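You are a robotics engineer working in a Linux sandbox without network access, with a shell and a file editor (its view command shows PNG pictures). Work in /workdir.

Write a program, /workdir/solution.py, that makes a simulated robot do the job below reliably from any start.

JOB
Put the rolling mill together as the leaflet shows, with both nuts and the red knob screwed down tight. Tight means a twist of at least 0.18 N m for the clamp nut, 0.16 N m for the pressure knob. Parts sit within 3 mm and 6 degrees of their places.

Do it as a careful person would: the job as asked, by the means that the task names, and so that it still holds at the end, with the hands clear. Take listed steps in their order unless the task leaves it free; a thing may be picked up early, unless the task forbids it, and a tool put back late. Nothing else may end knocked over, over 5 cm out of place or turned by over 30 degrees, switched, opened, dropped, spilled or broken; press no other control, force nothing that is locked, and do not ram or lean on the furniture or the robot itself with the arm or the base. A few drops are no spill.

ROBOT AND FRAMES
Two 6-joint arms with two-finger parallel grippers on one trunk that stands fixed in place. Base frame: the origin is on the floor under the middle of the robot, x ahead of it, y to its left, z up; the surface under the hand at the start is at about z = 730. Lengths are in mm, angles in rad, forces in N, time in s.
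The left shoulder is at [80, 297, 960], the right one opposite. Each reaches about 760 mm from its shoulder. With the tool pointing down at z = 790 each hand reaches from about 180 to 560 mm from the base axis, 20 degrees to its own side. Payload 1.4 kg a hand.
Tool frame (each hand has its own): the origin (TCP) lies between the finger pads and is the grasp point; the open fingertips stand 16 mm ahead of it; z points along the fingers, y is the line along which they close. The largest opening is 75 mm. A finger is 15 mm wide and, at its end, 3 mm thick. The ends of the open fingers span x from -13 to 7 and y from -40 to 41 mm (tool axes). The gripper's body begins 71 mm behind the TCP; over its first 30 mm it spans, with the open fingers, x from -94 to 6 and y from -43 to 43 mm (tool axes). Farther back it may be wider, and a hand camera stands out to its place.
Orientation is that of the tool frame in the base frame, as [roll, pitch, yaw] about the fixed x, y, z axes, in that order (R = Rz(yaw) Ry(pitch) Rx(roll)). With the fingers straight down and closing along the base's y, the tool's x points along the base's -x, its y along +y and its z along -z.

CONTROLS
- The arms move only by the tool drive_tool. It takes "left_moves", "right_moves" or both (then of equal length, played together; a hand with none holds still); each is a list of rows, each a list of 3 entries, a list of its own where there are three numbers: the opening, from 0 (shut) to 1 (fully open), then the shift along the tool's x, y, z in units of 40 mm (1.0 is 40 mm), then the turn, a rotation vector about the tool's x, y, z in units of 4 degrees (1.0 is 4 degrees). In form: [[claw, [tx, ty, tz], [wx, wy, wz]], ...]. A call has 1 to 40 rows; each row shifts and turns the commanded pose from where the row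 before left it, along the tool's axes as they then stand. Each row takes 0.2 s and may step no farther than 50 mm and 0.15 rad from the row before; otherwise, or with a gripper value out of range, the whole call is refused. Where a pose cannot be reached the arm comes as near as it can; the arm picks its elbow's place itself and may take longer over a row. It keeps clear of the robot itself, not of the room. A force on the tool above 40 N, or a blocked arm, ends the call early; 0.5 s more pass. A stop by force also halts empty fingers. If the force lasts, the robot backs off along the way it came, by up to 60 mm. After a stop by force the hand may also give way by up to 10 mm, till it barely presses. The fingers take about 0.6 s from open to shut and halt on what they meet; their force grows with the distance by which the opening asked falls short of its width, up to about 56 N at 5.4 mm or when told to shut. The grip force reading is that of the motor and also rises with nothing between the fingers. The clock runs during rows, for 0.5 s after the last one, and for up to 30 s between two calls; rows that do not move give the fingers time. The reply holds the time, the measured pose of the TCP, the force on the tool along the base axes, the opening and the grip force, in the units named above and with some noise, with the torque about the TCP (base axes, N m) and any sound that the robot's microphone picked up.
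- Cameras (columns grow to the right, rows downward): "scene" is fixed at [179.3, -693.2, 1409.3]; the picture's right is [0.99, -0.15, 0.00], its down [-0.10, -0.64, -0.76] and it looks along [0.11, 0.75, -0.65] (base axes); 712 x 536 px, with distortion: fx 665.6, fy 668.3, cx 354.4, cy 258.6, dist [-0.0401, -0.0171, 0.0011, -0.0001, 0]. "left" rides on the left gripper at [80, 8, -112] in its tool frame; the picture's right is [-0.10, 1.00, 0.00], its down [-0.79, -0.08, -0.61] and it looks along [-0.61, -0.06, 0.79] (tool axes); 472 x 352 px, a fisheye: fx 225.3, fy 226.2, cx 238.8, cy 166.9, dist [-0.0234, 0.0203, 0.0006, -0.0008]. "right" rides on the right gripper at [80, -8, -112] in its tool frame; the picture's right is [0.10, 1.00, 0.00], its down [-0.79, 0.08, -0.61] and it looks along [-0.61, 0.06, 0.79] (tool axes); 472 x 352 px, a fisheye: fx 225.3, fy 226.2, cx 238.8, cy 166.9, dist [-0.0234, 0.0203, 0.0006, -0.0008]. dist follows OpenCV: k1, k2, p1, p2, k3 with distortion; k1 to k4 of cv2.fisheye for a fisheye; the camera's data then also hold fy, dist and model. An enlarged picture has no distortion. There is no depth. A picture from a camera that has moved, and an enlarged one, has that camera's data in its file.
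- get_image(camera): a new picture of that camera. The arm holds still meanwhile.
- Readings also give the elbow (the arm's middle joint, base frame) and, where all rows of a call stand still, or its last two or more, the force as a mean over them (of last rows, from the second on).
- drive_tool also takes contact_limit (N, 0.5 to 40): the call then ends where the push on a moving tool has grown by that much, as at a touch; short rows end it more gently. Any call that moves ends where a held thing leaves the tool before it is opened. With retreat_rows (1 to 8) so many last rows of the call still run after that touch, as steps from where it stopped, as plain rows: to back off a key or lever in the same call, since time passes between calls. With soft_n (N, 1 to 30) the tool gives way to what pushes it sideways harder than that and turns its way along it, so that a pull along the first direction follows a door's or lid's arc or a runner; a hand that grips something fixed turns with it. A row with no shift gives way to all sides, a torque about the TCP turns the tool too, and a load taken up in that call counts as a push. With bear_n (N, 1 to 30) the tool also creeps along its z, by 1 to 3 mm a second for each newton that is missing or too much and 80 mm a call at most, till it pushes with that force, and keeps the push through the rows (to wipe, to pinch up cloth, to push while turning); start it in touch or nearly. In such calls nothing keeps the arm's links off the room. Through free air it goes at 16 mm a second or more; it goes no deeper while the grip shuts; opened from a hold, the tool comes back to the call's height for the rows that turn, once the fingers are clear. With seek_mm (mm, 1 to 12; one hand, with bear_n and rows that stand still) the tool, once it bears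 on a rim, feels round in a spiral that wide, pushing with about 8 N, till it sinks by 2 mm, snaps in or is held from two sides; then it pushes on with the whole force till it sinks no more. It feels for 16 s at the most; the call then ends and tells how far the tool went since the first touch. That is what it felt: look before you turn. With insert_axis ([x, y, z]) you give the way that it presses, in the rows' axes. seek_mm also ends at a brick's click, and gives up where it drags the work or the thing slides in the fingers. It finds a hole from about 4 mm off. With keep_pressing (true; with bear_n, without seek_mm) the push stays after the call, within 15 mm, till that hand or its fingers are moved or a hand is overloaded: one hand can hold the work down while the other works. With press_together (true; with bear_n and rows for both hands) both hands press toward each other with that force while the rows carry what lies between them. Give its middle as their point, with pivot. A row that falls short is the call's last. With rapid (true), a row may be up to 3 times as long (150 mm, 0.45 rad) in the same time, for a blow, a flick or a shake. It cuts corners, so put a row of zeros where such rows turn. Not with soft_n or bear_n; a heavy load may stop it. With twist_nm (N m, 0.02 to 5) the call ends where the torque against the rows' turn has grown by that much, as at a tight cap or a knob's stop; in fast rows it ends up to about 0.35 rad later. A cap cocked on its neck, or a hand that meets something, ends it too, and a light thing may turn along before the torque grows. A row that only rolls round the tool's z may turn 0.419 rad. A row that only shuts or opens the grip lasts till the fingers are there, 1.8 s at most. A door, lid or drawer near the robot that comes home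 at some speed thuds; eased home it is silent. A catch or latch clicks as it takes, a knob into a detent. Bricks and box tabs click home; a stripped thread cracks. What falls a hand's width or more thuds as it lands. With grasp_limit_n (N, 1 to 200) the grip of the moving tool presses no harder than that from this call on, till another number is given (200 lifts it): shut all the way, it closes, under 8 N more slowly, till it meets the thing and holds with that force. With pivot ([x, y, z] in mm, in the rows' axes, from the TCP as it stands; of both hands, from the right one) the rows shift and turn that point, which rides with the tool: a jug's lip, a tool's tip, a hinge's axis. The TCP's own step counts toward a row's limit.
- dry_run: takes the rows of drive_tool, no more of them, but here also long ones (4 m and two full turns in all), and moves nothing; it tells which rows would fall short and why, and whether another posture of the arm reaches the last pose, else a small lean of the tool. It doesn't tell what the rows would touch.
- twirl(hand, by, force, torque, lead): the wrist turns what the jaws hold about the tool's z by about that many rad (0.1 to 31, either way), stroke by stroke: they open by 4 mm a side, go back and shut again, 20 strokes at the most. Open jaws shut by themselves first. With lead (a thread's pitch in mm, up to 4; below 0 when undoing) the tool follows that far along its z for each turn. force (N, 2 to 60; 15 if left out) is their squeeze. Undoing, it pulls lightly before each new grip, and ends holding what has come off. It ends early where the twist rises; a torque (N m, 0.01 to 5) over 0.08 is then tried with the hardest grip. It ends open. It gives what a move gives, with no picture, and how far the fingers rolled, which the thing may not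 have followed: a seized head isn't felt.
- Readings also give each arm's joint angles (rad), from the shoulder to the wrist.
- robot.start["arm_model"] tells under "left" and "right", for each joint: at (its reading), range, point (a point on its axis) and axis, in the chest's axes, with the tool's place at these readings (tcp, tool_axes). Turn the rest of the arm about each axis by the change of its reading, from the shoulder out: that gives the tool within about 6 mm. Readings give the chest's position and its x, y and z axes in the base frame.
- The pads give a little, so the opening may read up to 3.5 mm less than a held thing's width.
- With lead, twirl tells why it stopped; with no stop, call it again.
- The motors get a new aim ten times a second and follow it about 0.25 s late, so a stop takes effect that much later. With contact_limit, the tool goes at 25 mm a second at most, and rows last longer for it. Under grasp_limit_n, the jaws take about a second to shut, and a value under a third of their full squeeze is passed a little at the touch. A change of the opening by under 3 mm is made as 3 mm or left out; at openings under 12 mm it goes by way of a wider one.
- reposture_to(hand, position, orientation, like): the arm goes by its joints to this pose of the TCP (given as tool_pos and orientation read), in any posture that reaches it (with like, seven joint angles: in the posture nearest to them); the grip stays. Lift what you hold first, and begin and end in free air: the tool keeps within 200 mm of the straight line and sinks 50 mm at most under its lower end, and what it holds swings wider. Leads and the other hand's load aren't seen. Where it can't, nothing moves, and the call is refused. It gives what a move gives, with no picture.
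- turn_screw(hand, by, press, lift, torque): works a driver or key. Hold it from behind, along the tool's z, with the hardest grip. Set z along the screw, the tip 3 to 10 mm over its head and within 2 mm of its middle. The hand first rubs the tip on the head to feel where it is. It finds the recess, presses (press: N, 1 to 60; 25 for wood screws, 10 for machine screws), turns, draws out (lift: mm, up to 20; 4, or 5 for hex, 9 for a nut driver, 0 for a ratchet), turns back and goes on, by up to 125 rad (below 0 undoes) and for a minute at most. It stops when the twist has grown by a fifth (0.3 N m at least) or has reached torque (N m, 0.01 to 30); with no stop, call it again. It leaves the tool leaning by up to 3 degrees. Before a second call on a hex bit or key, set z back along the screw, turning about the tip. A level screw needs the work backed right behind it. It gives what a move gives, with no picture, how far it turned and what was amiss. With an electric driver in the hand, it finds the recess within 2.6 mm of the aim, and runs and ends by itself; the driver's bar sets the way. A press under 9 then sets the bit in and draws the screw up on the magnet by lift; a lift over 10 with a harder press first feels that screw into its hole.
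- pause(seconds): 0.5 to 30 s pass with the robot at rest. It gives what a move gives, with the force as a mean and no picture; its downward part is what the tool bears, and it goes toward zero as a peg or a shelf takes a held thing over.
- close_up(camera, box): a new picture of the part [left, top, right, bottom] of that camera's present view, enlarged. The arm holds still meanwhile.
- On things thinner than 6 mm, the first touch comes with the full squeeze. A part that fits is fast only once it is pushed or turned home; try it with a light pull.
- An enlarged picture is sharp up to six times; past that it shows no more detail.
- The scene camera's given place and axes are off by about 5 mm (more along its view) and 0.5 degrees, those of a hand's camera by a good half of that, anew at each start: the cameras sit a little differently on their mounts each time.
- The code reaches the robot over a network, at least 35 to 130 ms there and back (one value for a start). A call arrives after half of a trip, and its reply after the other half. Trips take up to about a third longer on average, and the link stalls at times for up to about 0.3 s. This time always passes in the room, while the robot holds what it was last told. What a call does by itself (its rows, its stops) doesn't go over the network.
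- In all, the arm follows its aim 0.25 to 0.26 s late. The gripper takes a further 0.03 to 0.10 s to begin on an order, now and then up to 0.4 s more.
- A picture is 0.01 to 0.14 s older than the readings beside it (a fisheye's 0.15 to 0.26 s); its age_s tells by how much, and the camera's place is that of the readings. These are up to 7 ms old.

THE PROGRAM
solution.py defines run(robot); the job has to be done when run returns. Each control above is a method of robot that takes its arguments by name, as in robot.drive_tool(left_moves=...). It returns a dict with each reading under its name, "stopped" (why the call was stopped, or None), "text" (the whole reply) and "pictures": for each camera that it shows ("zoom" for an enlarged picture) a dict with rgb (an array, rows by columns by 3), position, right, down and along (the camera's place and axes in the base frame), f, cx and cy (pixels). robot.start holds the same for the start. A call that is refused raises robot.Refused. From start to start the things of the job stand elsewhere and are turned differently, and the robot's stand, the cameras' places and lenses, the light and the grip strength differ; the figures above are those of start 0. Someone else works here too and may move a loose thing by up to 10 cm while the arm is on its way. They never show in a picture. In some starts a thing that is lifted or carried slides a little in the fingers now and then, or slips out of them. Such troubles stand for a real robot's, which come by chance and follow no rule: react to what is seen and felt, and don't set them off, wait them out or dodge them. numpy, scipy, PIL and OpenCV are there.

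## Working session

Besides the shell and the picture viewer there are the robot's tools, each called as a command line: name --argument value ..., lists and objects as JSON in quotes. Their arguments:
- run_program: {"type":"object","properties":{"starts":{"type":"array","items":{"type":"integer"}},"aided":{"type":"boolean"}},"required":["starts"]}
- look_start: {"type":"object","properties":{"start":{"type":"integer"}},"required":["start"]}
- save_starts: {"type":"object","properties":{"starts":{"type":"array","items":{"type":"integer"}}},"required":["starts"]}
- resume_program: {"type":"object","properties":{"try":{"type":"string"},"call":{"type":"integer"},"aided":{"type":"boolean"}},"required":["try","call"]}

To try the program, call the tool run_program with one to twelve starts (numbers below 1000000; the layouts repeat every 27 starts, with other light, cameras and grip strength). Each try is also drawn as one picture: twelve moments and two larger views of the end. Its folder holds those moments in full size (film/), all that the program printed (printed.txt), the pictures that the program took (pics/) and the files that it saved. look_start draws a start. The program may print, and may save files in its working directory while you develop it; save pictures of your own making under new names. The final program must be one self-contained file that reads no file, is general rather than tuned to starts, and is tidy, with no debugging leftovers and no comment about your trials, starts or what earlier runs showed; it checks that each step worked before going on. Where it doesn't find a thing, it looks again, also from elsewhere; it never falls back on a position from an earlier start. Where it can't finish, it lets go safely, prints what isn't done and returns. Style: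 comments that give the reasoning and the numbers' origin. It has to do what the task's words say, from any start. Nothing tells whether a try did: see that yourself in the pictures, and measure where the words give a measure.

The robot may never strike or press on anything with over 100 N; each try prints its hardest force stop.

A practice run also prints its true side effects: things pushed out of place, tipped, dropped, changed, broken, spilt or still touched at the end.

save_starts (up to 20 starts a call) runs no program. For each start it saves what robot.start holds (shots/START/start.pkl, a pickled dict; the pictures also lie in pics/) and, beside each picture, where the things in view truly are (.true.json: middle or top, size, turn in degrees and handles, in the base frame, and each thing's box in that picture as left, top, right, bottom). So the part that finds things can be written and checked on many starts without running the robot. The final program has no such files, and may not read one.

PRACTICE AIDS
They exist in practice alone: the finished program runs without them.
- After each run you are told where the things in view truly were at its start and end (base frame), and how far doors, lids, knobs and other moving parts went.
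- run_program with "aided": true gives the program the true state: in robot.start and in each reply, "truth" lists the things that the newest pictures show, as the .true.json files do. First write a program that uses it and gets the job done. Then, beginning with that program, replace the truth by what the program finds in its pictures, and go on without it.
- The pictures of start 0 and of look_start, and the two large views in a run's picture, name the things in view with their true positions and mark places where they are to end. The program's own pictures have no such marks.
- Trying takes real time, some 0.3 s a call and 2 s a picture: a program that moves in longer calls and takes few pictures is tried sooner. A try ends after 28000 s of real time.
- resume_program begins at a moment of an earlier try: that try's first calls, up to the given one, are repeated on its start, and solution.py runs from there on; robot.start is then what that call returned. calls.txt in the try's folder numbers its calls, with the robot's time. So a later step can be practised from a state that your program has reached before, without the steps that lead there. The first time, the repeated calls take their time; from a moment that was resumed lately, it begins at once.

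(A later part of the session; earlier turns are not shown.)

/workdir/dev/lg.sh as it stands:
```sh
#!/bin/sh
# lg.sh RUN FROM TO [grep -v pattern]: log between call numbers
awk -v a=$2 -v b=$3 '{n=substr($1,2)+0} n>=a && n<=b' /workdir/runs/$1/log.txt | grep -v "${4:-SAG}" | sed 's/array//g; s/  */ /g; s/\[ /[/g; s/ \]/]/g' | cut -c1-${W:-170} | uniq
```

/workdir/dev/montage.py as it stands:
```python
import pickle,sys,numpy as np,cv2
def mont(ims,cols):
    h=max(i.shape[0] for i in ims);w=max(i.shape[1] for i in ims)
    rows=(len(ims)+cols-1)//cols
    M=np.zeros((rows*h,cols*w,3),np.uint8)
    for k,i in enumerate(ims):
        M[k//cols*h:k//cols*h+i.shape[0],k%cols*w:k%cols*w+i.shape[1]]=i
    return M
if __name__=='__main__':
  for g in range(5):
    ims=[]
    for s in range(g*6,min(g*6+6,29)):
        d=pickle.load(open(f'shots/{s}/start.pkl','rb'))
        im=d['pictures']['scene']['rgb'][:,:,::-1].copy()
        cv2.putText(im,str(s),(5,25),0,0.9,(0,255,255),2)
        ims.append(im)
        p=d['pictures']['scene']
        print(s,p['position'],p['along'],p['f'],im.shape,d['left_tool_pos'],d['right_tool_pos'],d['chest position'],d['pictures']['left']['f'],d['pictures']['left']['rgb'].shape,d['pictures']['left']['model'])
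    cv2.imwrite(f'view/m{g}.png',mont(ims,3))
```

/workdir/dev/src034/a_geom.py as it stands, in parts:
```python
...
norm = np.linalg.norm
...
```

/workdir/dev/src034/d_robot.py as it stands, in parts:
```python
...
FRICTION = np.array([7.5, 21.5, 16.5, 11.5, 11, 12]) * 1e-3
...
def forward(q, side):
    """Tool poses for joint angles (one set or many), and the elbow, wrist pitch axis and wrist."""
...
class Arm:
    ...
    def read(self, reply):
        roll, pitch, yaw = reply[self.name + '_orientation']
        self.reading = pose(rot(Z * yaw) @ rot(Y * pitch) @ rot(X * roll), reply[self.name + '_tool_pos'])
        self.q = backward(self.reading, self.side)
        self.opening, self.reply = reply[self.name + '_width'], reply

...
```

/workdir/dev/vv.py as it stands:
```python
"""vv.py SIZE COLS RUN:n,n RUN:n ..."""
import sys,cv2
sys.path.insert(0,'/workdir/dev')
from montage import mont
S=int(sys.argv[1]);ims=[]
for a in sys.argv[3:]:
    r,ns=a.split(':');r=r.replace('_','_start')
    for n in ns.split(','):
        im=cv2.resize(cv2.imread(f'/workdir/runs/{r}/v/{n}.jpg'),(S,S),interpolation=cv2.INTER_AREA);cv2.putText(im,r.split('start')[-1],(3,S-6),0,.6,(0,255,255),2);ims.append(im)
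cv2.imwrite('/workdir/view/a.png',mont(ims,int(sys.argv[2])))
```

```bash
cd /workdir && awk '/ STEP 7 /{on=1} / STEP 9 /{on=0} on' runs/034_start129/log.txt | grep -E "STEP|route|jam|SETBACK| end |measure" | tr -s ' ' | cut -c1-140 | sed 's/real.*//' | tail -34; n=$(awk '/ STEP 7 /{on=1} on&&/ jam /{print NR; exit}' runs/034_start129/log.txt); sed -n "$((n-8)),$((n+3))p" runs/034_start129/log.txt | grep -v SAG | sed 's/\] \[.*/]/' | tr -s ' '
```

```text
c398 STEP 7 steel gear 
c407 route gear guard r tilt30 x[ 0.1 -0.9 -0.5] w52+22 s0 @[ 43. -119. 53.] > r tilt30 x[ 0. -0.9 -0.5] w52+22 s0 @[-120. -157. 53.]
c428 route steel gear r tilt31 x[-0.8 -0.4 -0.5] w14+22 s0 @[ 170. -131. 22.] > r tilt0 x[-1. 0. -0.] w14+22 s0 @[ -14. -140. 29.]
c452 route steel gear r tilt46 x[ 0. -0.7 -0.7] w37+22 s0 @[ -11. -151. 20.] > r tilt45 x[-0. -0.7 -0.7] w37+16 s0 @[ -0. -76. 55.]
c487 jam [ -3.2 -28.3 -11.6 -4. 2.8 -2.5]
c503 jam [ -2.9 -27.1 -11.5 -4.2 2.5 -2.8]
c513 jam [ -4.8 -27.5 -11.7 -3.9 2.8 -2.7]
c525 jam [ 0.5 -4. 2.9 -1.7 1.3 -1.1]
c535 jam [ -4.7 -27.4 -11.5 -4.3 2.7 -2.8]
c547 jam [ 0.7 -4. 2.7 -1.5 1.6 -1.2]
c548 SETBACK the steel gear does not go in
c551 route steel gear hand > r tilt46 x[ 0.2 -0.7 -0.7] w37+16 s0 @[ -1. -76. 55.]
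c570 jam [ -2.3 -27.9 -11.4 -4. 2.4 -3. ]
c588 jam [ 0.5 -4.2 2.5 -1.6 1.2 -1.7]
c604 jam [ -4.7 -27.4 -11.4 -3.9 2.6 -2.9]
c616 jam [ 1. -4.8 3.3 -1.9 1.3 -1.7]
c629 jam [ -7.1 -26.7 -11.4 -3.9 2.7 -2.7]
c651 jam [ 0.2 -3.4 2.9 -1.5 1.5 -1.5]
c652 SETBACK the steel gear does not go in
c655 route steel gear hand > r tilt44 x[-0.2 -0.7 -0.6] w37+16 s0 @[ 1. -75. 55.]
c666 end [ 0.6 -3.1 0.7 -0.3 0.5 -0.6]
c669 end [ 0.4 -0.3 0.9 -0.1 0.5 -0.7]
c674 measure 0.88 404.36 [ 0.3 0.5 -0.2 -0.3 0. -0.3] 0.04
c674 STEP 8 steel gear 
c678 route steel gear r tilt13 x[ 0.1 -1. 0.2] w14+14 s0 @[-179. -210. 19.] > r tilt35 x[ 0.4 -0.7 -0.5] w14+22 s0 @[111. -88. 25.]
c692 route steel gear hand > r tilt3 x[-1. 0. -0.1] w14+22 s0 @[ -22. -140. 27.]
c701 route steel gear r tilt46 x[ 0. -0.7 -0.7] w37+22 s0 @[ -25. -150. 20.] > r tilt45 x[-0. -0.7 -0.7] w37+16 s0 @[ -0. -76. 89.]
c729 end [ 0.6 -1.7 1. 0.2 0.5 -0.1]
c732 end [ 0.5 -0.3 0.9 0.1 0.7 -0.3]
c737 measure 0.88 401.99 [ 0.9 0.4 0. -0.2 0. 0.5] -0.60
c739 measure 0.87 391.60 [ 0.2 0.4 -0. -0.1 0. -0.3] -0.04
c741 measure 0.88 403.46 [ 0.7 0.2 0.1 -0.2 0. 0.5] -0.64
c480 fit #191 0.87 292.82 [-0. 0.1 -0. -0. 0. 0.1]
c481 bearing #192 0.62 748.31 [-1.2 1. 0.1 -0.2 0.1 0.3]
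c481 lined up [ 0.3 -2.7 -1.8 0. 0.1 -0.4]
c482 advance 17.00 [ -1.4 -13.7 -4.4 -2.1 1.3 -2. ]
c484 advance 17.00 [ -5.5 -13.2 -5.9 -1.8 2.3 -1.4]
c486 advance 17.00 [ -6.1 -13.1 -6.9 -2. 2.6 -1.5]
c487 advance 17.00 [ -3.5 -13.4 -10.8 -4. 2.8 -2.5]
c487 jam [ -3.2 -28.3 -11.6 -4. 2.8 -2.5]
c490 fit #193 0.89 292.95 [-0. 0. 0. 0.3 -0. 0.2]
c491 bearing #194 0.58 742.96 [ 0.9 -0.7 -0.1 -0. 0. -0.2]
```

```bash
cd /workdir && (dev/lg.sh 033_start89 616 629 SAG; dev/lg.sh 033_start89 738 747 SAG) | sed 's/\] \[.*/]/' | tr -s ' '; for d in runs/034_start*; do echo "$(basename $d) $(awk '/ STEP 9 /{on=1} / STEP 10 /{on=0} on && /route/{r=$0; sub(/.*> /,"",r)} on && /lined up/{s=""} on && /advance/{a=$0; sub(/c[0-9]+ advance [0-9.]+/,"",a); s=s " A" a} on && / jam /{j++} END{print r, "jams", j+0, s}' $d/log.txt | tr -s ' ' | sed 's/w52+16 s0//' | cut -c1-170)"; done
```

```text
c616 bearing #261 0.65 716.42 [-0.1 -0.1 -0.1 -0.1 0. 0.]
c616 lined up [-0.1 0.5 0.5 0.6 0.1 -0.]
c617 advance 16.80 [3.9 2. 7.2 1.1 -0.8 0.4]
c619 advance 16.80 [1.9 1.4 5.9 0.6 -0.5 0.]
c621 advance 16.80 [0.6 0.4 1.3 0.2 -0.2 -0.1]
c622 fit #262 0.86 186.92 [0. -0. 0. -0.6 -0. 0.]
c623 bearing #263 0.67 628.54 [-0.3 -0.6 -1. -0. -0. 0.1]
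c623 end [-0.6 -0.2 2.4 -0.2 -0.3 -0.2]
c625 fit #264 0.87 243.96 [0. -0.1 5. 0.5 0. -0.5]
c626 bearing #265 0.67 655.86 [0.5 0.3 1.2 0. -0. -0.1]
c626 end [-0.4 -0.1 6.3 0.4 -0.6 -0.7]
c628 fit #266 0.86 183.70 [0. 0.2 0. -0.5 0. -0.]
c629 bearing #267 0.62 644.18 [-0.5 0.5 -0.6 0. 0. 0.]
c629 end [0.2 0. 5.7 0.2 -0.7 -0.9]
c629 jam [0.2 0. 5.7 0.2 -0.7 -0.9]
c738 bearing #311 0.63 729.83 [0. -0.4 0.2 0. 0. -0.]
c738 lined up [-0.4 -0.3 -0.1 0.2 0.1 -0.1]
c739 advance 16.26 [2.5 2.7 7.3 1.1 -0.8 0.5]
c741 advance 16.26 [1.8 -0.8 3.5 0. -0.5 -0.1]
c742 advance 16.26 [2.4 0.4 -0.1 0.1 -0.6 -0.1]
c743 fit #312 0.80 238.97 [-0.1 0.2 7.8 -0. 0.1 0.1]
c744 bearing #313 0.65 638.35 [0.9 -1. -0.5 -0. -0. -0.1]
c744 end [0.2 0.3 8.3 0.2 -0.5 0.]
c746 fit #314 0.87 238.89 [0.2 -0.1 -1. -0.1 -0. -0.9]
c747 bearing #315 0.65 649.48 [-0.2 0.4 -0.2 0. 0.1 -0.]
c747 end [0.4 -0. 7.5 0.3 -0.5 -0.9]
034_start108 r tilt30 x[ 0. -0.9 -0.5]  @[ 0. -88. 67.] jams 0 A [ 0. -0.4 1.2 0. -0.2 -0.1]
034_start110 r tilt30 x[ 0. -0.9 -0.5]  @[ 0. -88. 67.] jams 0 A [ 0.3 2.2 1.5 0.3 -0.4 0.4]
034_start121 l tilt0 x[-0. 1. -0.]  @[ 0. -76. 67.] jams 0 A [ 0.2 -0.2 3.6 -0.4 -0.2 0.1] A [ 0.5 -0.3 -0.7 -0.4 -0.2 0.2]
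034_start127 l tilt0 x[-0. 1. -0.]  @[ 0. -76. 67.] jams 12 A [ 0.3 -0.4 4.3 -0.3 -0.3 -0. ] A [-0.5 1.2 -1.7 -0. 0.1 -0. ]
034_start128 l tilt15 x[-0. 1. -0.3]  @[ 0. -75. 84.] jams 0 A [ 0.4 -1.3 4.2 -0.3 -0.3 0.1] A [ 0. -0.4 1.5 -0.3 -0.3 0.1]
034_start129 r tilt45 x[ 0. -0.7 -0.7]  @[ 0. -78. 57.] jams 4 A [-0.5 -0.3 5.4 -0. 0.3 0. ] A [-0.6 -1.2 0.7 -0.3 0.4 -0.1]
034_start131 r tilt30 x[ 0. -0.9 -0.5]  @[ -0. -78. 105.] jams 0 A [-0.9 0.9 2.2 0.4 0.1 0. ]
034_start133 l tilt0 x[-0. 1. -0.]  @[ 0. -72. 59.] jams 0 A [ 0.4 0. 0.9 -0.1 -0.3 0.1]
```

```bash
cd /workdir && for s in 127 129; do awk '/ STEP 9 /{on=1} / STEP 10 /{on=0} on&&/lined up/{l=$0; sub(/\] \[.*/,"]",l); n++; k=0} on&&/advance/{k++; a=$0; sub(/c[0-9]+ advance [0-9.]+/,"",a); if(k==1){s=n "x " l " A" a; n=0} else if(k<4){gsub(/[][]/,"",a);split(a,w," "); s=s " (" w[1] "," w[2] "," w[3] ")"}} on&&/ jam | end /{print s, $2}' runs/034_start$s/log.txt | tr -s ' ' | sed 's/lined up//'; done; awk '/ STEP /{st=$3;f=1} f&&/bearing #/{print st,$1,$6,$7,$8,$9; f=0} /SETBACK/{f=1}' runs/034_start127/log.txt | sed -n 7,14p | tr '\n' ';'
```

```text
4x c642  [ 0.8 -2.6 -2.1 -1.2 -0.2 -0.6] A [ 0.6 -2. 7.6 -0. 0.1 -0.4] (1.1,-1.5,8.1) (2.,-1.3,7.9) jam
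4x c661  [-4.2 -0.8 -5.1 -1.4 0. -0.6] A [-0.4 -1.2 6.7 0.2 0.4 -0.1] (-0.5,0.3,6.4) (0.6,-0.9,6.8) jam
4x c680  [-2.4 -4.3 -4. -0.6 0.8 0.1] A [-1.5 -3.3 9.1 -0.3 1.1 -0.5] (-0.8,-3.1,9.1) (0.1,-2.6,8.9) jam
4x c699  [ 3.6 0.3 0.8 -0.2 -0.2 0.1] A [ 2.2 0.5 9. 0.3 -0.3 -0.1] (1.2,0.6,7.8) (2.,0.1,7.6) jam
4x c718  [-0.6 -4.3 0.4 -0.2 0.5 -0.6] A [-0.1 -3.4 8.2 -0.3 0.4 -0.6] (0.7,-3.,8.1) (1.2,-2.6,8.) jam
2x c731  [ 0.3 -0.7 -3.7 -0.1 0.1 0.2] A [ 0.3 -0.5 9.2 0.2 0.4 -0.4] (0.7,-0.6,9.4) (2.2,-0.3,7.2) jam
4x c772  [ 1.6 0.7 1.6 0.2 -0.2 -0.2] A [-1.1 0.9 6.8 0.1 0.1 0.2] (-0.6,1.6,7.3) (0.7,0.5,7.) jam
4x c791  [-2.9 -0.5 -4.1 -0.3 -0.2 -0.6] A [ 0.3 -0.9 7.4 0.2 0.2 -0.3] (-1.,0.3,7.1) (-0.1,-0.5,6.9) jam
4x c810  [ 2.9 -3.7 -1.8 0.4 0.9 0.7] A [ 2.8 -2.6 7.9 0.4 1. -0.4] (2.9,-1.9,7.7) (2.6,-1.6,7.8) jam
4x c829  [ 0.9 -0.6 1. -0.8 0.2 -0.3] A [ 0.6 -0.2 7.7 0.5 0.3 0. ] (1.3,0.2,8.1) (1.,0.1,7.8) jam
4x c848  [-0.2 -1.9 0.1 -0.7 0.3 -0.3] A [-0.5 -1.5 7.4 0. 0.3 -0.3] (0.1,-0.9,7.3) (0.5,-0.9,7.6) jam
1x c858  [-0.3 -0.5 -0.6 -0.1 -0.2 -0.5] A [-0.4 -0.8 9.8 0.3 0.1 -0.2] (0.9,-0.1,9.5) (1.9,0.,7.6) jam
3x c919  [-0.8 0.1 -1. 0.1 0.1 -0.1] A [ 0.3 -0.4 4.3 -0.3 -0.3 -0. ] (-0.5,1.2,-1.7) end
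4x c795  [-0.3 0.2 -0.6 0.2 -0.3 0.1] A [ 3.1 1.8 8.3 0.5 -1.1 0. ] (2.9,1.6,8.2) (2.6,2.,8.2) jam
4x c814  [ 0.3 -0.8 0.3 0.3 0.2 -0.2] A [-0.3 -0.5 1.8 0. 0.3 -0.1] end
4x c814  [ 0.3 -0.8 0.3 0.3 0.2 -0.2] A [-0.3 -0.5 1.8 0. 0.3 -0.1] end
4x c814  [ 0.3 -0.8 0.3 0.3 0.2 -0.2] A [-0.3 -0.5 1.8 0. 0.3 -0.1] end
4x c814  [ 0.3 -0.8 0.3 0.3 0.2 -0.2] A [-0.3 -0.5 1.8 0. 0.3 -0.1] jam
4x c836  [-0.6 1.4 0.3 0.4 -0.1 0.2] A [-0.6 0.7 6. 0.2 -0.1 0.2] (1.3,1.1,6.1) (1.4,1.,6.2) jam
3x c852  [ 0.4 -0.7 -0.6 0.1 -0.2 -0.3] A [ 3.2 1.5 7.5 0.3 -0.8 -0.1] (3.8,3.2,7.2) (1.4,2.,5.4) jam
2x c865  [ 0.9 0.1 2.6 0.2 -0.2 -0.1] A [-0.5 -0.3 5.4 -0. 0.3 0. ] (-0.6,-1.2,0.7) end
6 c457 [ 1.9 1.2 -0.5;7 c510 [-1.5 0.4 -1.2 -0.1;8 c578 [-0.2 0.9 1.5 0.5;9 c624 [-3. 1.6 -1.8 -0.3;9 c745 [-1.6 5.8 -1. -0.;9 c895 [ 3.5 9.2 2.2;10 c946 [ 0.9 8.9 -0.9;11 c1019 [ 3.2 7.3 -1.;
```

```bash
cd /workdir && python dev/vv.py 440 3 034_127:259,260 033_89:263
```

```text
(no output)
```

View /workdir/view/a.png

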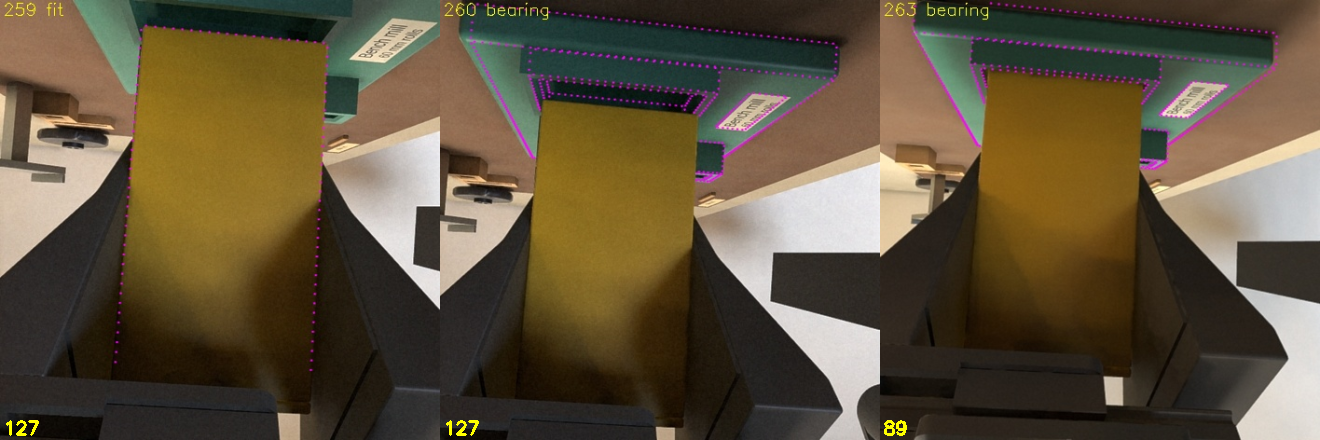

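```bash
cd /workdir && cat > dev/swing.py <<'E'
import sys,re
sys.path.insert(0,'/workdir/dev')
from lib import *
S=np.array([(1,*s) for s in itertools.product((1,-1),repeat=5)])
rows=[]
for d in sorted(glob.glob('/workdir/runs/03[234]_start*')):
    L=open(d+'/log.txt').read().split('\n');last=None
    for l in L:
        m=re.match(r'c\d+ STEP (-?\d+)',l)
        if m: k=int(m.group(1))
        m=re.match(r'c\d+ SAG (\w+) (.*?) (\[.*?\]) (\[.*\])',l)
        if m and m.group(2)!='None':
            q=np.array(eval(m.group(3)))/1000;side=1 if m.group(1)=='left' else -1
            T=forward(q,side)[0]
            J=(forward(q+np.diag(FRICTION*.8),side)[0]-T)[:,:3,3]
            last=(d.split('start')[-1],k,m.group(2),np.array([1,1,-1,-1,-1,1])@J,norm(S@J,axis=1).min(),q)
        if ' lined up ' in l and last:
            e=np.array(l.split('[')[1].split(']')[0].split(),float);rows.append((*last,e));last=None
for s in ('127','89','129','51','108','110','53','76','97','121'):
    R=[r for r in rows if r[0]==s and r[1]==9 and r[2]=='gear guard'];r=R[len(R)//2]
    print(s,len(R),'swing',r[3].round(1),'best',round(r[4],1),'q',r[5].round(2),'rms',np.sqrt(np.mean([x[6][:3]**2 for x in R],0)).round(1))
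a=np.array([(norm(r[3]),r[4],norm(r[6][:3])) for r in rows if r[0]!='104'])
for lo,hi in((0,3),(3,4),(4,5),(5,6),(6,7),(7,8),(8,20)):
    m=(a[:,0]>=lo)&(a[:,0]<hi)
    if m.any(): print(lo,hi,m.sum(),a[m,1].mean().round(1),np.median(a[m,2]).round(2))
E
OMP_NUM_THREADS=1 python dev/swing.py; grep "SAG right gear guard" runs/034_start127/log.txt | sed -n 5,16p | sed 's/.*\] \[/[/' | tr '\n' ' '
```

```text
127 56 swing [ 2.5  3.7 -3.6] best 4.6 q [ 0.64  0.67  1.81 -0.03  0.74  0.78] rms [2.3 3.2 2.8]
89 64 swing [ 3.   3.2 -4.1] best 4.4 q [0.47 0.71 1.7  0.21 0.78 0.88] rms [1.9 1.4 2.4]
129 21 swing [ 3.   3.2 -4. ] best 4.0 q [0.53 0.67 1.78 0.25 0.72 0.8 ] rms [1.4 1.3 2.3]
51 12 swing [ 3.5  2.8 -3.9] best 4.0 q [0.38 0.63 1.81 0.22 0.82 0.99] rms [1.1 0.7 1.6]
108 4 swing [ 3.2  3.7 -3.2] best 4.1 q [0.65 0.55 1.77 0.37 0.43 0.86] rms [0.9 1.3 0.3]
110 5 swing [ 3.8  3.  -3.2] best 3.4 q [0.49 0.5  1.88 0.41 0.54 0.94] rms [1.8 2.9 2.7]
53 7 swing [ 4.3  2.1 -1.6] best 1.6 q [ 0.46  0.2   2.74 -0.2   0.68  0.98] rms [1.1 0.9 1.3]
76 5 swing [ 3.9  1.9 -3.4] best 2.5 q [0.23 0.44 2.3  0.02 1.09 1.09] rms [0.6 0.7 0.8]
97 6 swing [ 3.1  3.2 -4.2] best 4.6 q [0.36 0.75 1.62 0.08 0.99 0.86] rms [0.9 0.9 2.4]
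121 6 swing [ 3.  -1.7 -4.9] best 3.5 q [-0.74  0.83  1.28  1.06  0.07 -0.85] rms [1.6 0.4 2.3]
3 4 7 3.9 2.35
4 5 102 3.3 1.93
5 6 853 3.6 1.99
6 7 498 4.0 2.35
[1.4, -6.2, -4.5, -6.3, 11.5, 0.9] [1.2, -9.2, -9.6, -5.3, 9.9, -1.3] [0.4, -6.4, -7.8, -14.5, 15.0, 4.7] [-0.8, -7.4, -8.7, -3.3, 11.7, 1.7] [0.1, -14.2, -5.4, -14.0, 13.6, -0.1] [1.8, -9.6, -11.1, -10.5, 10.4, 1.6] [5.6, -8.8, -4.8, -20.8, 10.5, 1.5] [5.1, -8.0, -15.0, -10.5, 14.5, 3.5] [2.4, -8.7, -11.3, -29.3, 27.7, 3.3] [4.1, -16.5, -7.8, -23.6, 14.3, 1.7] [0.7, -7.4, -16.6, -18.3, 20.9, 8.8] [4.5, -7.4, -13.4, -18.4, 14.4, 4.2] 
```

```bash
cd /workdir && wc -l src/*.py
```

```text
   238 src/a_geom.py
   228 src/b_view.py
   201 src/c_parts.py
   282 src/d_robot.py
   139 src/e_room.py
   293 src/f_find.py
   242 src/f_plan.py
   315 src/g_shop.py
   581 src/h_work.py
  2519 total
```

```bash
cd /workdir && cat src/f_plan.py
```

```text
# ----------------------------------------------------------------------------------------------
# Choosing how to take a part: one grip has to work both where the part lies and where it goes.
# Where none does, the part is set down on the way, turned over or within the other arm's reach.
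# ----------------------------------------------------------------------------------------------

# The corners of fingers, body and camera: whichever way the hand is held, one of them is the lowest.
GRIPPER_CORNERS = np.vstack([FINGERS[-1].hull, FINGERS[1].hull, GRIPPER_BODY.hull, box(62, 106, -29, 29, -140, -96)])
TO_CAMERA = unit(np.array([80, 0, -120]))         # from between the pads, in the tool's axes
LIFT = np.array([8 * Z, 45 * Z])


@functools.cache
def grips_of(kind):
    """Tool poses in the part's frame that hold it well, with the width between the pads and a cost."""
    shape, found, done = kind.shape, [], []
    step = 2 if shape.radius < 30 else 3 if shape.radius < 56 else 4
    ups = np.unique(np.round([rest[2, :3] @ twin[:3, :3] for rest in kind.rests for twin in kind.twins], 3), axis=0)
    for direction, width in kind.spans:
        axes = swing(Y, direction)
        plane = square_grid(shape.radius + 10, 1.5) @ axes[:, ::2].T
        borne = [(shape.distance(plane + s * (width / 2 - 0.15) * direction) < 0)
                 & (shape.distance(plane + s * (width / 2 + 0.5) * direction) > 0) for s in BOTH]
        touch = plane[borne[0] & borne[1]]
        touch = touch[np.random.default_rng(0).permutation(len(touch))[:400]]
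        places = square_grid(shape.radius + 15, step)
        for angle, flip in itertools.product(np.arange(0, 360, kind.grip_step), (np.eye(3), HALF_TURN)):
            R = axes @ rot_y(angle) @ flip
            if any(abs(kind.twins[:, :3, :3] @ R - other).max((1, 2)).min() < 0.01 for other in done):
                continue
            done.append(R)
            points, skin = (touch @ R)[:, ::2], shape.skin @ R
            near = places[cdist(places, points).min(1) < 15]
            x, z = np.moveaxis(points - near[:, None], -1, 0)
            on_pad = (z < 14) & (z > -10) & (x < 5.5) & (x > finger_cut(z)[0] + 1)
            count = on_pad.sum(1, keepdims=True) + 1e-9
            middle = on_pad @ points / count
            spread = np.sqrt(np.maximum(on_pad @ points ** 2 / count - middle ** 2, 0).sum(1)) + 1e-9
            depth = 16 - (middle - near)[:, 1]
            # Nothing wider than the grip may lie under the fingers, and nothing may reach the palm.
            x, z = np.moveaxis(skin[abs(skin[:, 1]) > width / 2 + 0.8][:, ::2] - near[:, None], -1, 0)
            clear = ~((z < 18) & (x < 8.5) & (x > finger_cut(z)[0] - 2)).any(1) & (skin[:, 2].min() - near[:, 1] > -55)
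            # A broad patch near the part's middle keeps it from swivelling; one well inside the tips, from popping out.
            cost = 4 / spread + norm(middle, axis=1) * math.sqrt(kind.grams) / 400 + 0.25 * np.maximum(8 - depth, 0)
            cost += abs(near[:, 0] - middle[:, 0] - 3) / 20
            cost[~clear | (count[:, 0] < 3) | (depth < 3.5) | (cost > 6)] = np.inf
            # Keep the best and then those farthest from the ones kept: cramped places need the odd ones.
            good, kept = np.flatnonzero(cost < min(4, cost.min() + 1.6)), []
            apart = np.full(len(good), 99.0)
            while len(kept) < 20 and (apart > 2.5).any():
                kept.append(good[(apart / (0.6 + cost[good] - cost.min())).argmax()])
                apart = np.minimum(apart, norm(near[good] - near[kept[-1]], axis=1))
            # For each way of lying, also the best that keeps the hand 1.5 mm off the ground.
            for up in ups[ups @ R[:, 2] < 0]:
                lowest = near @ (up @ R)[::2] + (GRIPPER_CORNERS @ (up @ R)).min()
                lowest -= abs(up @ R[:, 1]) * (width + 14) / 2
                allowed = np.where(lowest > (shape.hull @ up).min() + 1.5, cost, np.inf)
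                kept += [allowed.argmin()] * int(allowed.min() < np.inf)
            # Within 25 degrees of end on, the knob's head hides its shaft, and no picture tells where that points.
            blind = 4 * (kind is KNOB and R[2] @ TO_CAMERA > math.cos(math.radians(25)))
            found += [(pose(R, R[:, ::2] @ near[k]), width, cost[k] + blind) for k in sorted(set(kept))]
    return [np.array(column) for column in zip(*found)]


def lowest_point(tools, widths):
    return (tools[..., 2, :3] @ GRIPPER_CORNERS.T).min(-1) + tools[..., 2, 3] - abs(tools[..., 2, 1]) * widths / 2


def odd_grips(kind, T, arms, obstacles):
    """Grips a little askew of the listed ones, found by trial for a place where none of those gets at the part."""
    tools, widths, costs = grips_of(kind)
    tools, rng, found = kind.twins[:, None] @ tools, np.random.default_rng(0), []
    # Shifts (mm) and turns (rad) along the tool's axes that each spoil a grip about as much.
    leeway = np.array([2, 2, 1.2, 0.12, 0.15, 0.2])

    def trial(k, twin, grip, change):
        tool = tools[twin, grip] @ turned(pose(p=(change * leeway)[:3]), rot((change * leeway)[3:]), 8 * Z)
        room, cost = 6.0, costs[grip] + change @ change / 2
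        for q in arms[k].reach(np.array([shifted(T @ tool, by) for by in (0 * Z, LIFT[-1])])):
            room = min(room, 100 * joint_room(q) - 5)
            room = obstacles[k].arm_clearance(arms[k], q, min(widths[grip] + 14, FULL_OPENING), cap=room)
        return room + 2 * min(room, 3) - cost, (k, twin, grip), change, (tool, widths[grip], cost + 2)

    above_ground = lowest_point(T @ tools, widths) > TABLE_Z - 20
    seeds = np.argwhere([(joint_room(arm.reach(T @ tools)) > 0) & above_ground for arm in arms])
    trials = [trial(*seed, np.zeros(6)) for seed in rng.permutation(seeds)[:600]]
    for survivors, changes in ((60, 15), (25, 40), (12, 60)):
        trials = sorted(trials, key=lambda t: -t[0])[:survivors]
        for i, _ in itertools.product(range(len(trials)), range(changes)):
            changed = trial(*trials[i][1], trials[i][2] + rng.normal(size=6) * rng.uniform(0.1, 0.7))
            trials[i] = max(trials[i], changed, key=lambda t: t[0])
        found += [t[3] for t in trials]
    return [np.array(column) for column in zip(*found)]


def square_grid(reach, step):
    line = np.arange(-(reach // step), reach // step + 1) * step
    return np.stack(np.meshgrid(line, line), -1).reshape(-1, 2)


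def stations_on(corners, step):
    """Points along a broken line, the corners among them."""
    return np.vstack([corners[0]] + [np.linspace(a, b, 1 + math.ceil(norm(b - a) / step))[1:]
                                     for a, b in zip(corners, corners[1:])])


class Stop:
    """A pose at which a part is taken or left, with the cost of every grip there for both arms.

    Costs start as what the joints alone say; check() adds what things in the way say.
    A part that is let go at a slant tips to another stop, and goes on from there."""

    def __init__(self, kind, T, arms, obstacles, grips, failures,
                 way=LIFT, slides=(0,), seat=None, toll=0.0, goal=False, tips_to=None):
        self.kind, self.T, self.arms, self.obstacles, self.grips = kind, T, arms, obstacles, grips
        self.seat, self.toll, self.goal, self.tips_to, self.moves = seat, toll, goal, tips_to, {}
        self.way, self.slides = (seat.way, range(0, seat.slide + 1, 6)) if seat else (way, slides)
        # A grip comes out 1 or 2 mm off the plan; one that has been taken and measured needs no room for that.
        self.least = 2 if len(grips[1]) > 1 else 0.6
        tools = T @ kind.twins[:, None] @ grips[0]
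        floor = min(ground_level(T[:3, 3]), apply(T, kind.shape.hull)[:, 2].min()) - 1 - self.slides[-1]
        hopeful = (lowest_point(tools, grips[1]) > floor) & (tools[..., 2, 2] < 0.1)
        tools, self.cost = tools[hopeful], np.full((2,) + hopeful.shape, np.inf, np.float32)
        lifted = tools.copy()
        lifted[:, :3, 3] += self.way[-1]
        cost = 0.5 + 1.2 * (1 + tools[:, 2, 2])      # an upright hand is the best
        # A pose within some 20 mm and 0.4 rad of one that has failed is likely to fail as well.
        for failed in failures:
            shift, turn = norm((tools - failed)[:, :3, 3], axis=1), norm((tools - failed)[:, :3, :3], axis=(1, 2))
            cost += 6 * np.exp(-(shift / 20) ** 2 - (turn / 0.4) ** 2 / 2)
        for k, arm in enumerate(arms):
            room = np.minimum(joint_room(arm.reach(tools)), joint_room(arm.reach(lifted)))
            self.cost[k][hopeful] = np.where(room > 0.07, cost + 0.12 / np.maximum(room, 0.07), np.inf)

    def clearance(self, k, tool, offsets, opening):
        arm, room = self.arms[k], 10.0
        for by in offsets:
            q = arm.reach(shifted(tool, by))
            room = self.obstacles[k].arm_clearance(arm, q, opening, cap=room) if joint_room(q) > 0.05 else -1
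            if room < self.least:
                break
        return room

    def check(self, k, twin, grip):
        tool, width = self.T @ self.kind.twins[twin] @ self.grips[0][grip], self.grips[1][grip]
        best = (np.inf, None)
        for slide in self.slides:
            end = slide * Z
            corners = [end] + [corner for corner in self.way if not slide or corner[2] > slide]
            carried = self.clearance(k, tool, stations_on(corners, 10), width)
            if carried < self.least:
                continue
            # Coming to a part takes more room than letting go of it.
            for spare, risk in ((16, 0), (7, 0.25)) if self.seat else ((22, 0), (14, 0.3), (9, 0.8)):
                opening = min(width + spare, FULL_OPENING)
                for back in (-50 * tool[:3, 2], unit(self.way[0]) * 50):
                    offsets = stations_on([end, end + back], 10)
                    room = self.clearance(k, tool, offsets, opening)
                    if room >= self.least and self.passes_part(tool, offsets - end, opening):
                        extra = 5 / carried + 5 / room - 1 + slide / 8 + risk
                        best = min(best, (extra, Move(self, self.arms[k], tool, width, opening, back, slide)),
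                                   key=lambda option: option[0])
                        break
            if best[0] < 1.3 + slide / 8:
                break
        self.cost[k, twin, grip] += best[0]
        self.moves[k, twin, grip] = best[1]

    def cramped(self):
        """Whether there are fewer than four grips to choose from."""
        keys = np.argwhere(np.isfinite(self.cost))
        for key in map(tuple, keys[np.argsort(self.cost[tuple(keys.T)])][:1000]):
            if key not in self.moves:
                self.check(*key)
            if self.moves[key] and sum(map(bool, self.moves.values())) >= 4:
                return False
        return True

    def passes_part(self, tool, offsets, opening):
        centres, radii = gripper_balls(opening)
        centres = apply(inv(self.T), apply(tool, centres) + offsets[:, None])
        return (self.kind.shape.distance(centres.reshape(-1, 3)).reshape(centres.shape[:2]) - radii).min() > 0.5


# The tool's pose on the part, the opening for coming and going, the way back from there, and how far the part sinks.
Move = collections.namedtuple('Move', 'stop arm tool width opening back slide')


def swept_by(move):
    """Centres and radii of balls that cover the hand and the arm on their ways to and from a stop."""
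    arm, end = move.arm, move.slide * Z
    centres, radii = gripper_balls(move.opening)
    tools = [shifted(move.tool, by) for by in stations_on([end + move.back, end, *move.stop.way], 10)]
    balls = [(apply(T, centres), radii) for T in tools] + [arm.link_balls(arm.reach(T)) for T in tools]
    return [np.concatenate(column) for column in zip(*balls)]


class InHand:
    """Stands for the first stop when the part is already held: only the last of the grips is open to it."""
    toll, goal, tips_to = 0.0, False, None

    def __init__(self, arm_number, grips):
        self.cost = np.full((2, 1, len(grips[1])), np.inf, np.float32)
        self.cost[arm_number, 0, -1] = 0
        self.moves = {(arm_number, 0, len(grips[1]) - 1): None}


def best_route(stops, grip_costs, most_legs):
    """Cheapest chain of carries from the first stop to a goal: its cost, and the two moves of each leg.

    Only the chain that looks cheapest is checked against obstacles; that repeats until it stays the cheapest."""
    table = np.array([stop.cost.min(1) for stop in stops])              # stop, arm, grip
    tolls, goals = np.array([stop.toll for stop in stops]), np.array([stop.goal for stop in stops])
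    lands = [stops.index(stop.tips_to or stop) for stop in stops]
    for _ in range(20000):
        ahead = np.where(goals, tolls, np.inf)
        tables = []
        for _ in range(most_legs):
            leaving = table + ahead[:, None, None].astype(np.float32)
            leaving[0] = np.inf
            tables.append((leaving.argmin(0), table + leaving.min(0) + grip_costs))
            ahead = np.where(goals, 0, tables[-1][1].min((1, 2))[lands]) + tolls
        if not np.isfinite(ahead[0]):
            return np.inf, []
        here, legs, unchecked = 0, [], []
        for targets, totals in tables[::-1]:
            if not goals[here]:
                k, grip = np.unravel_index(totals[here].argmin(), totals[here].shape)
                ends = [(i, (k, stops[i].cost[k, :, grip].argmin(), grip)) for i in (here, targets[k, grip])]
                unchecked += [(i, key) for i, key in ends if key not in stops[i].moves]
                here = lands[ends[1][0]]
                legs.append([stops[i].moves.get(key) for i, key in ends])
        if not unchecked:
            return ahead[0], legs
        # The stops at both ends are the cramped ones; sifting them first saves most of the work.
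        i, (k, _, grip) = min(unchecked, key=lambda u: 0 < u[0] < len(stops) - 1)
        stop = stops[i]
        while (key := (k, stop.cost[k, :, grip].argmin(), grip)) not in stop.moves and np.isfinite(stop.cost[key]):
            stop.check(*key)
        table[i, k, grip] = stop.cost[k, :, grip].min()
    return np.inf, []
```

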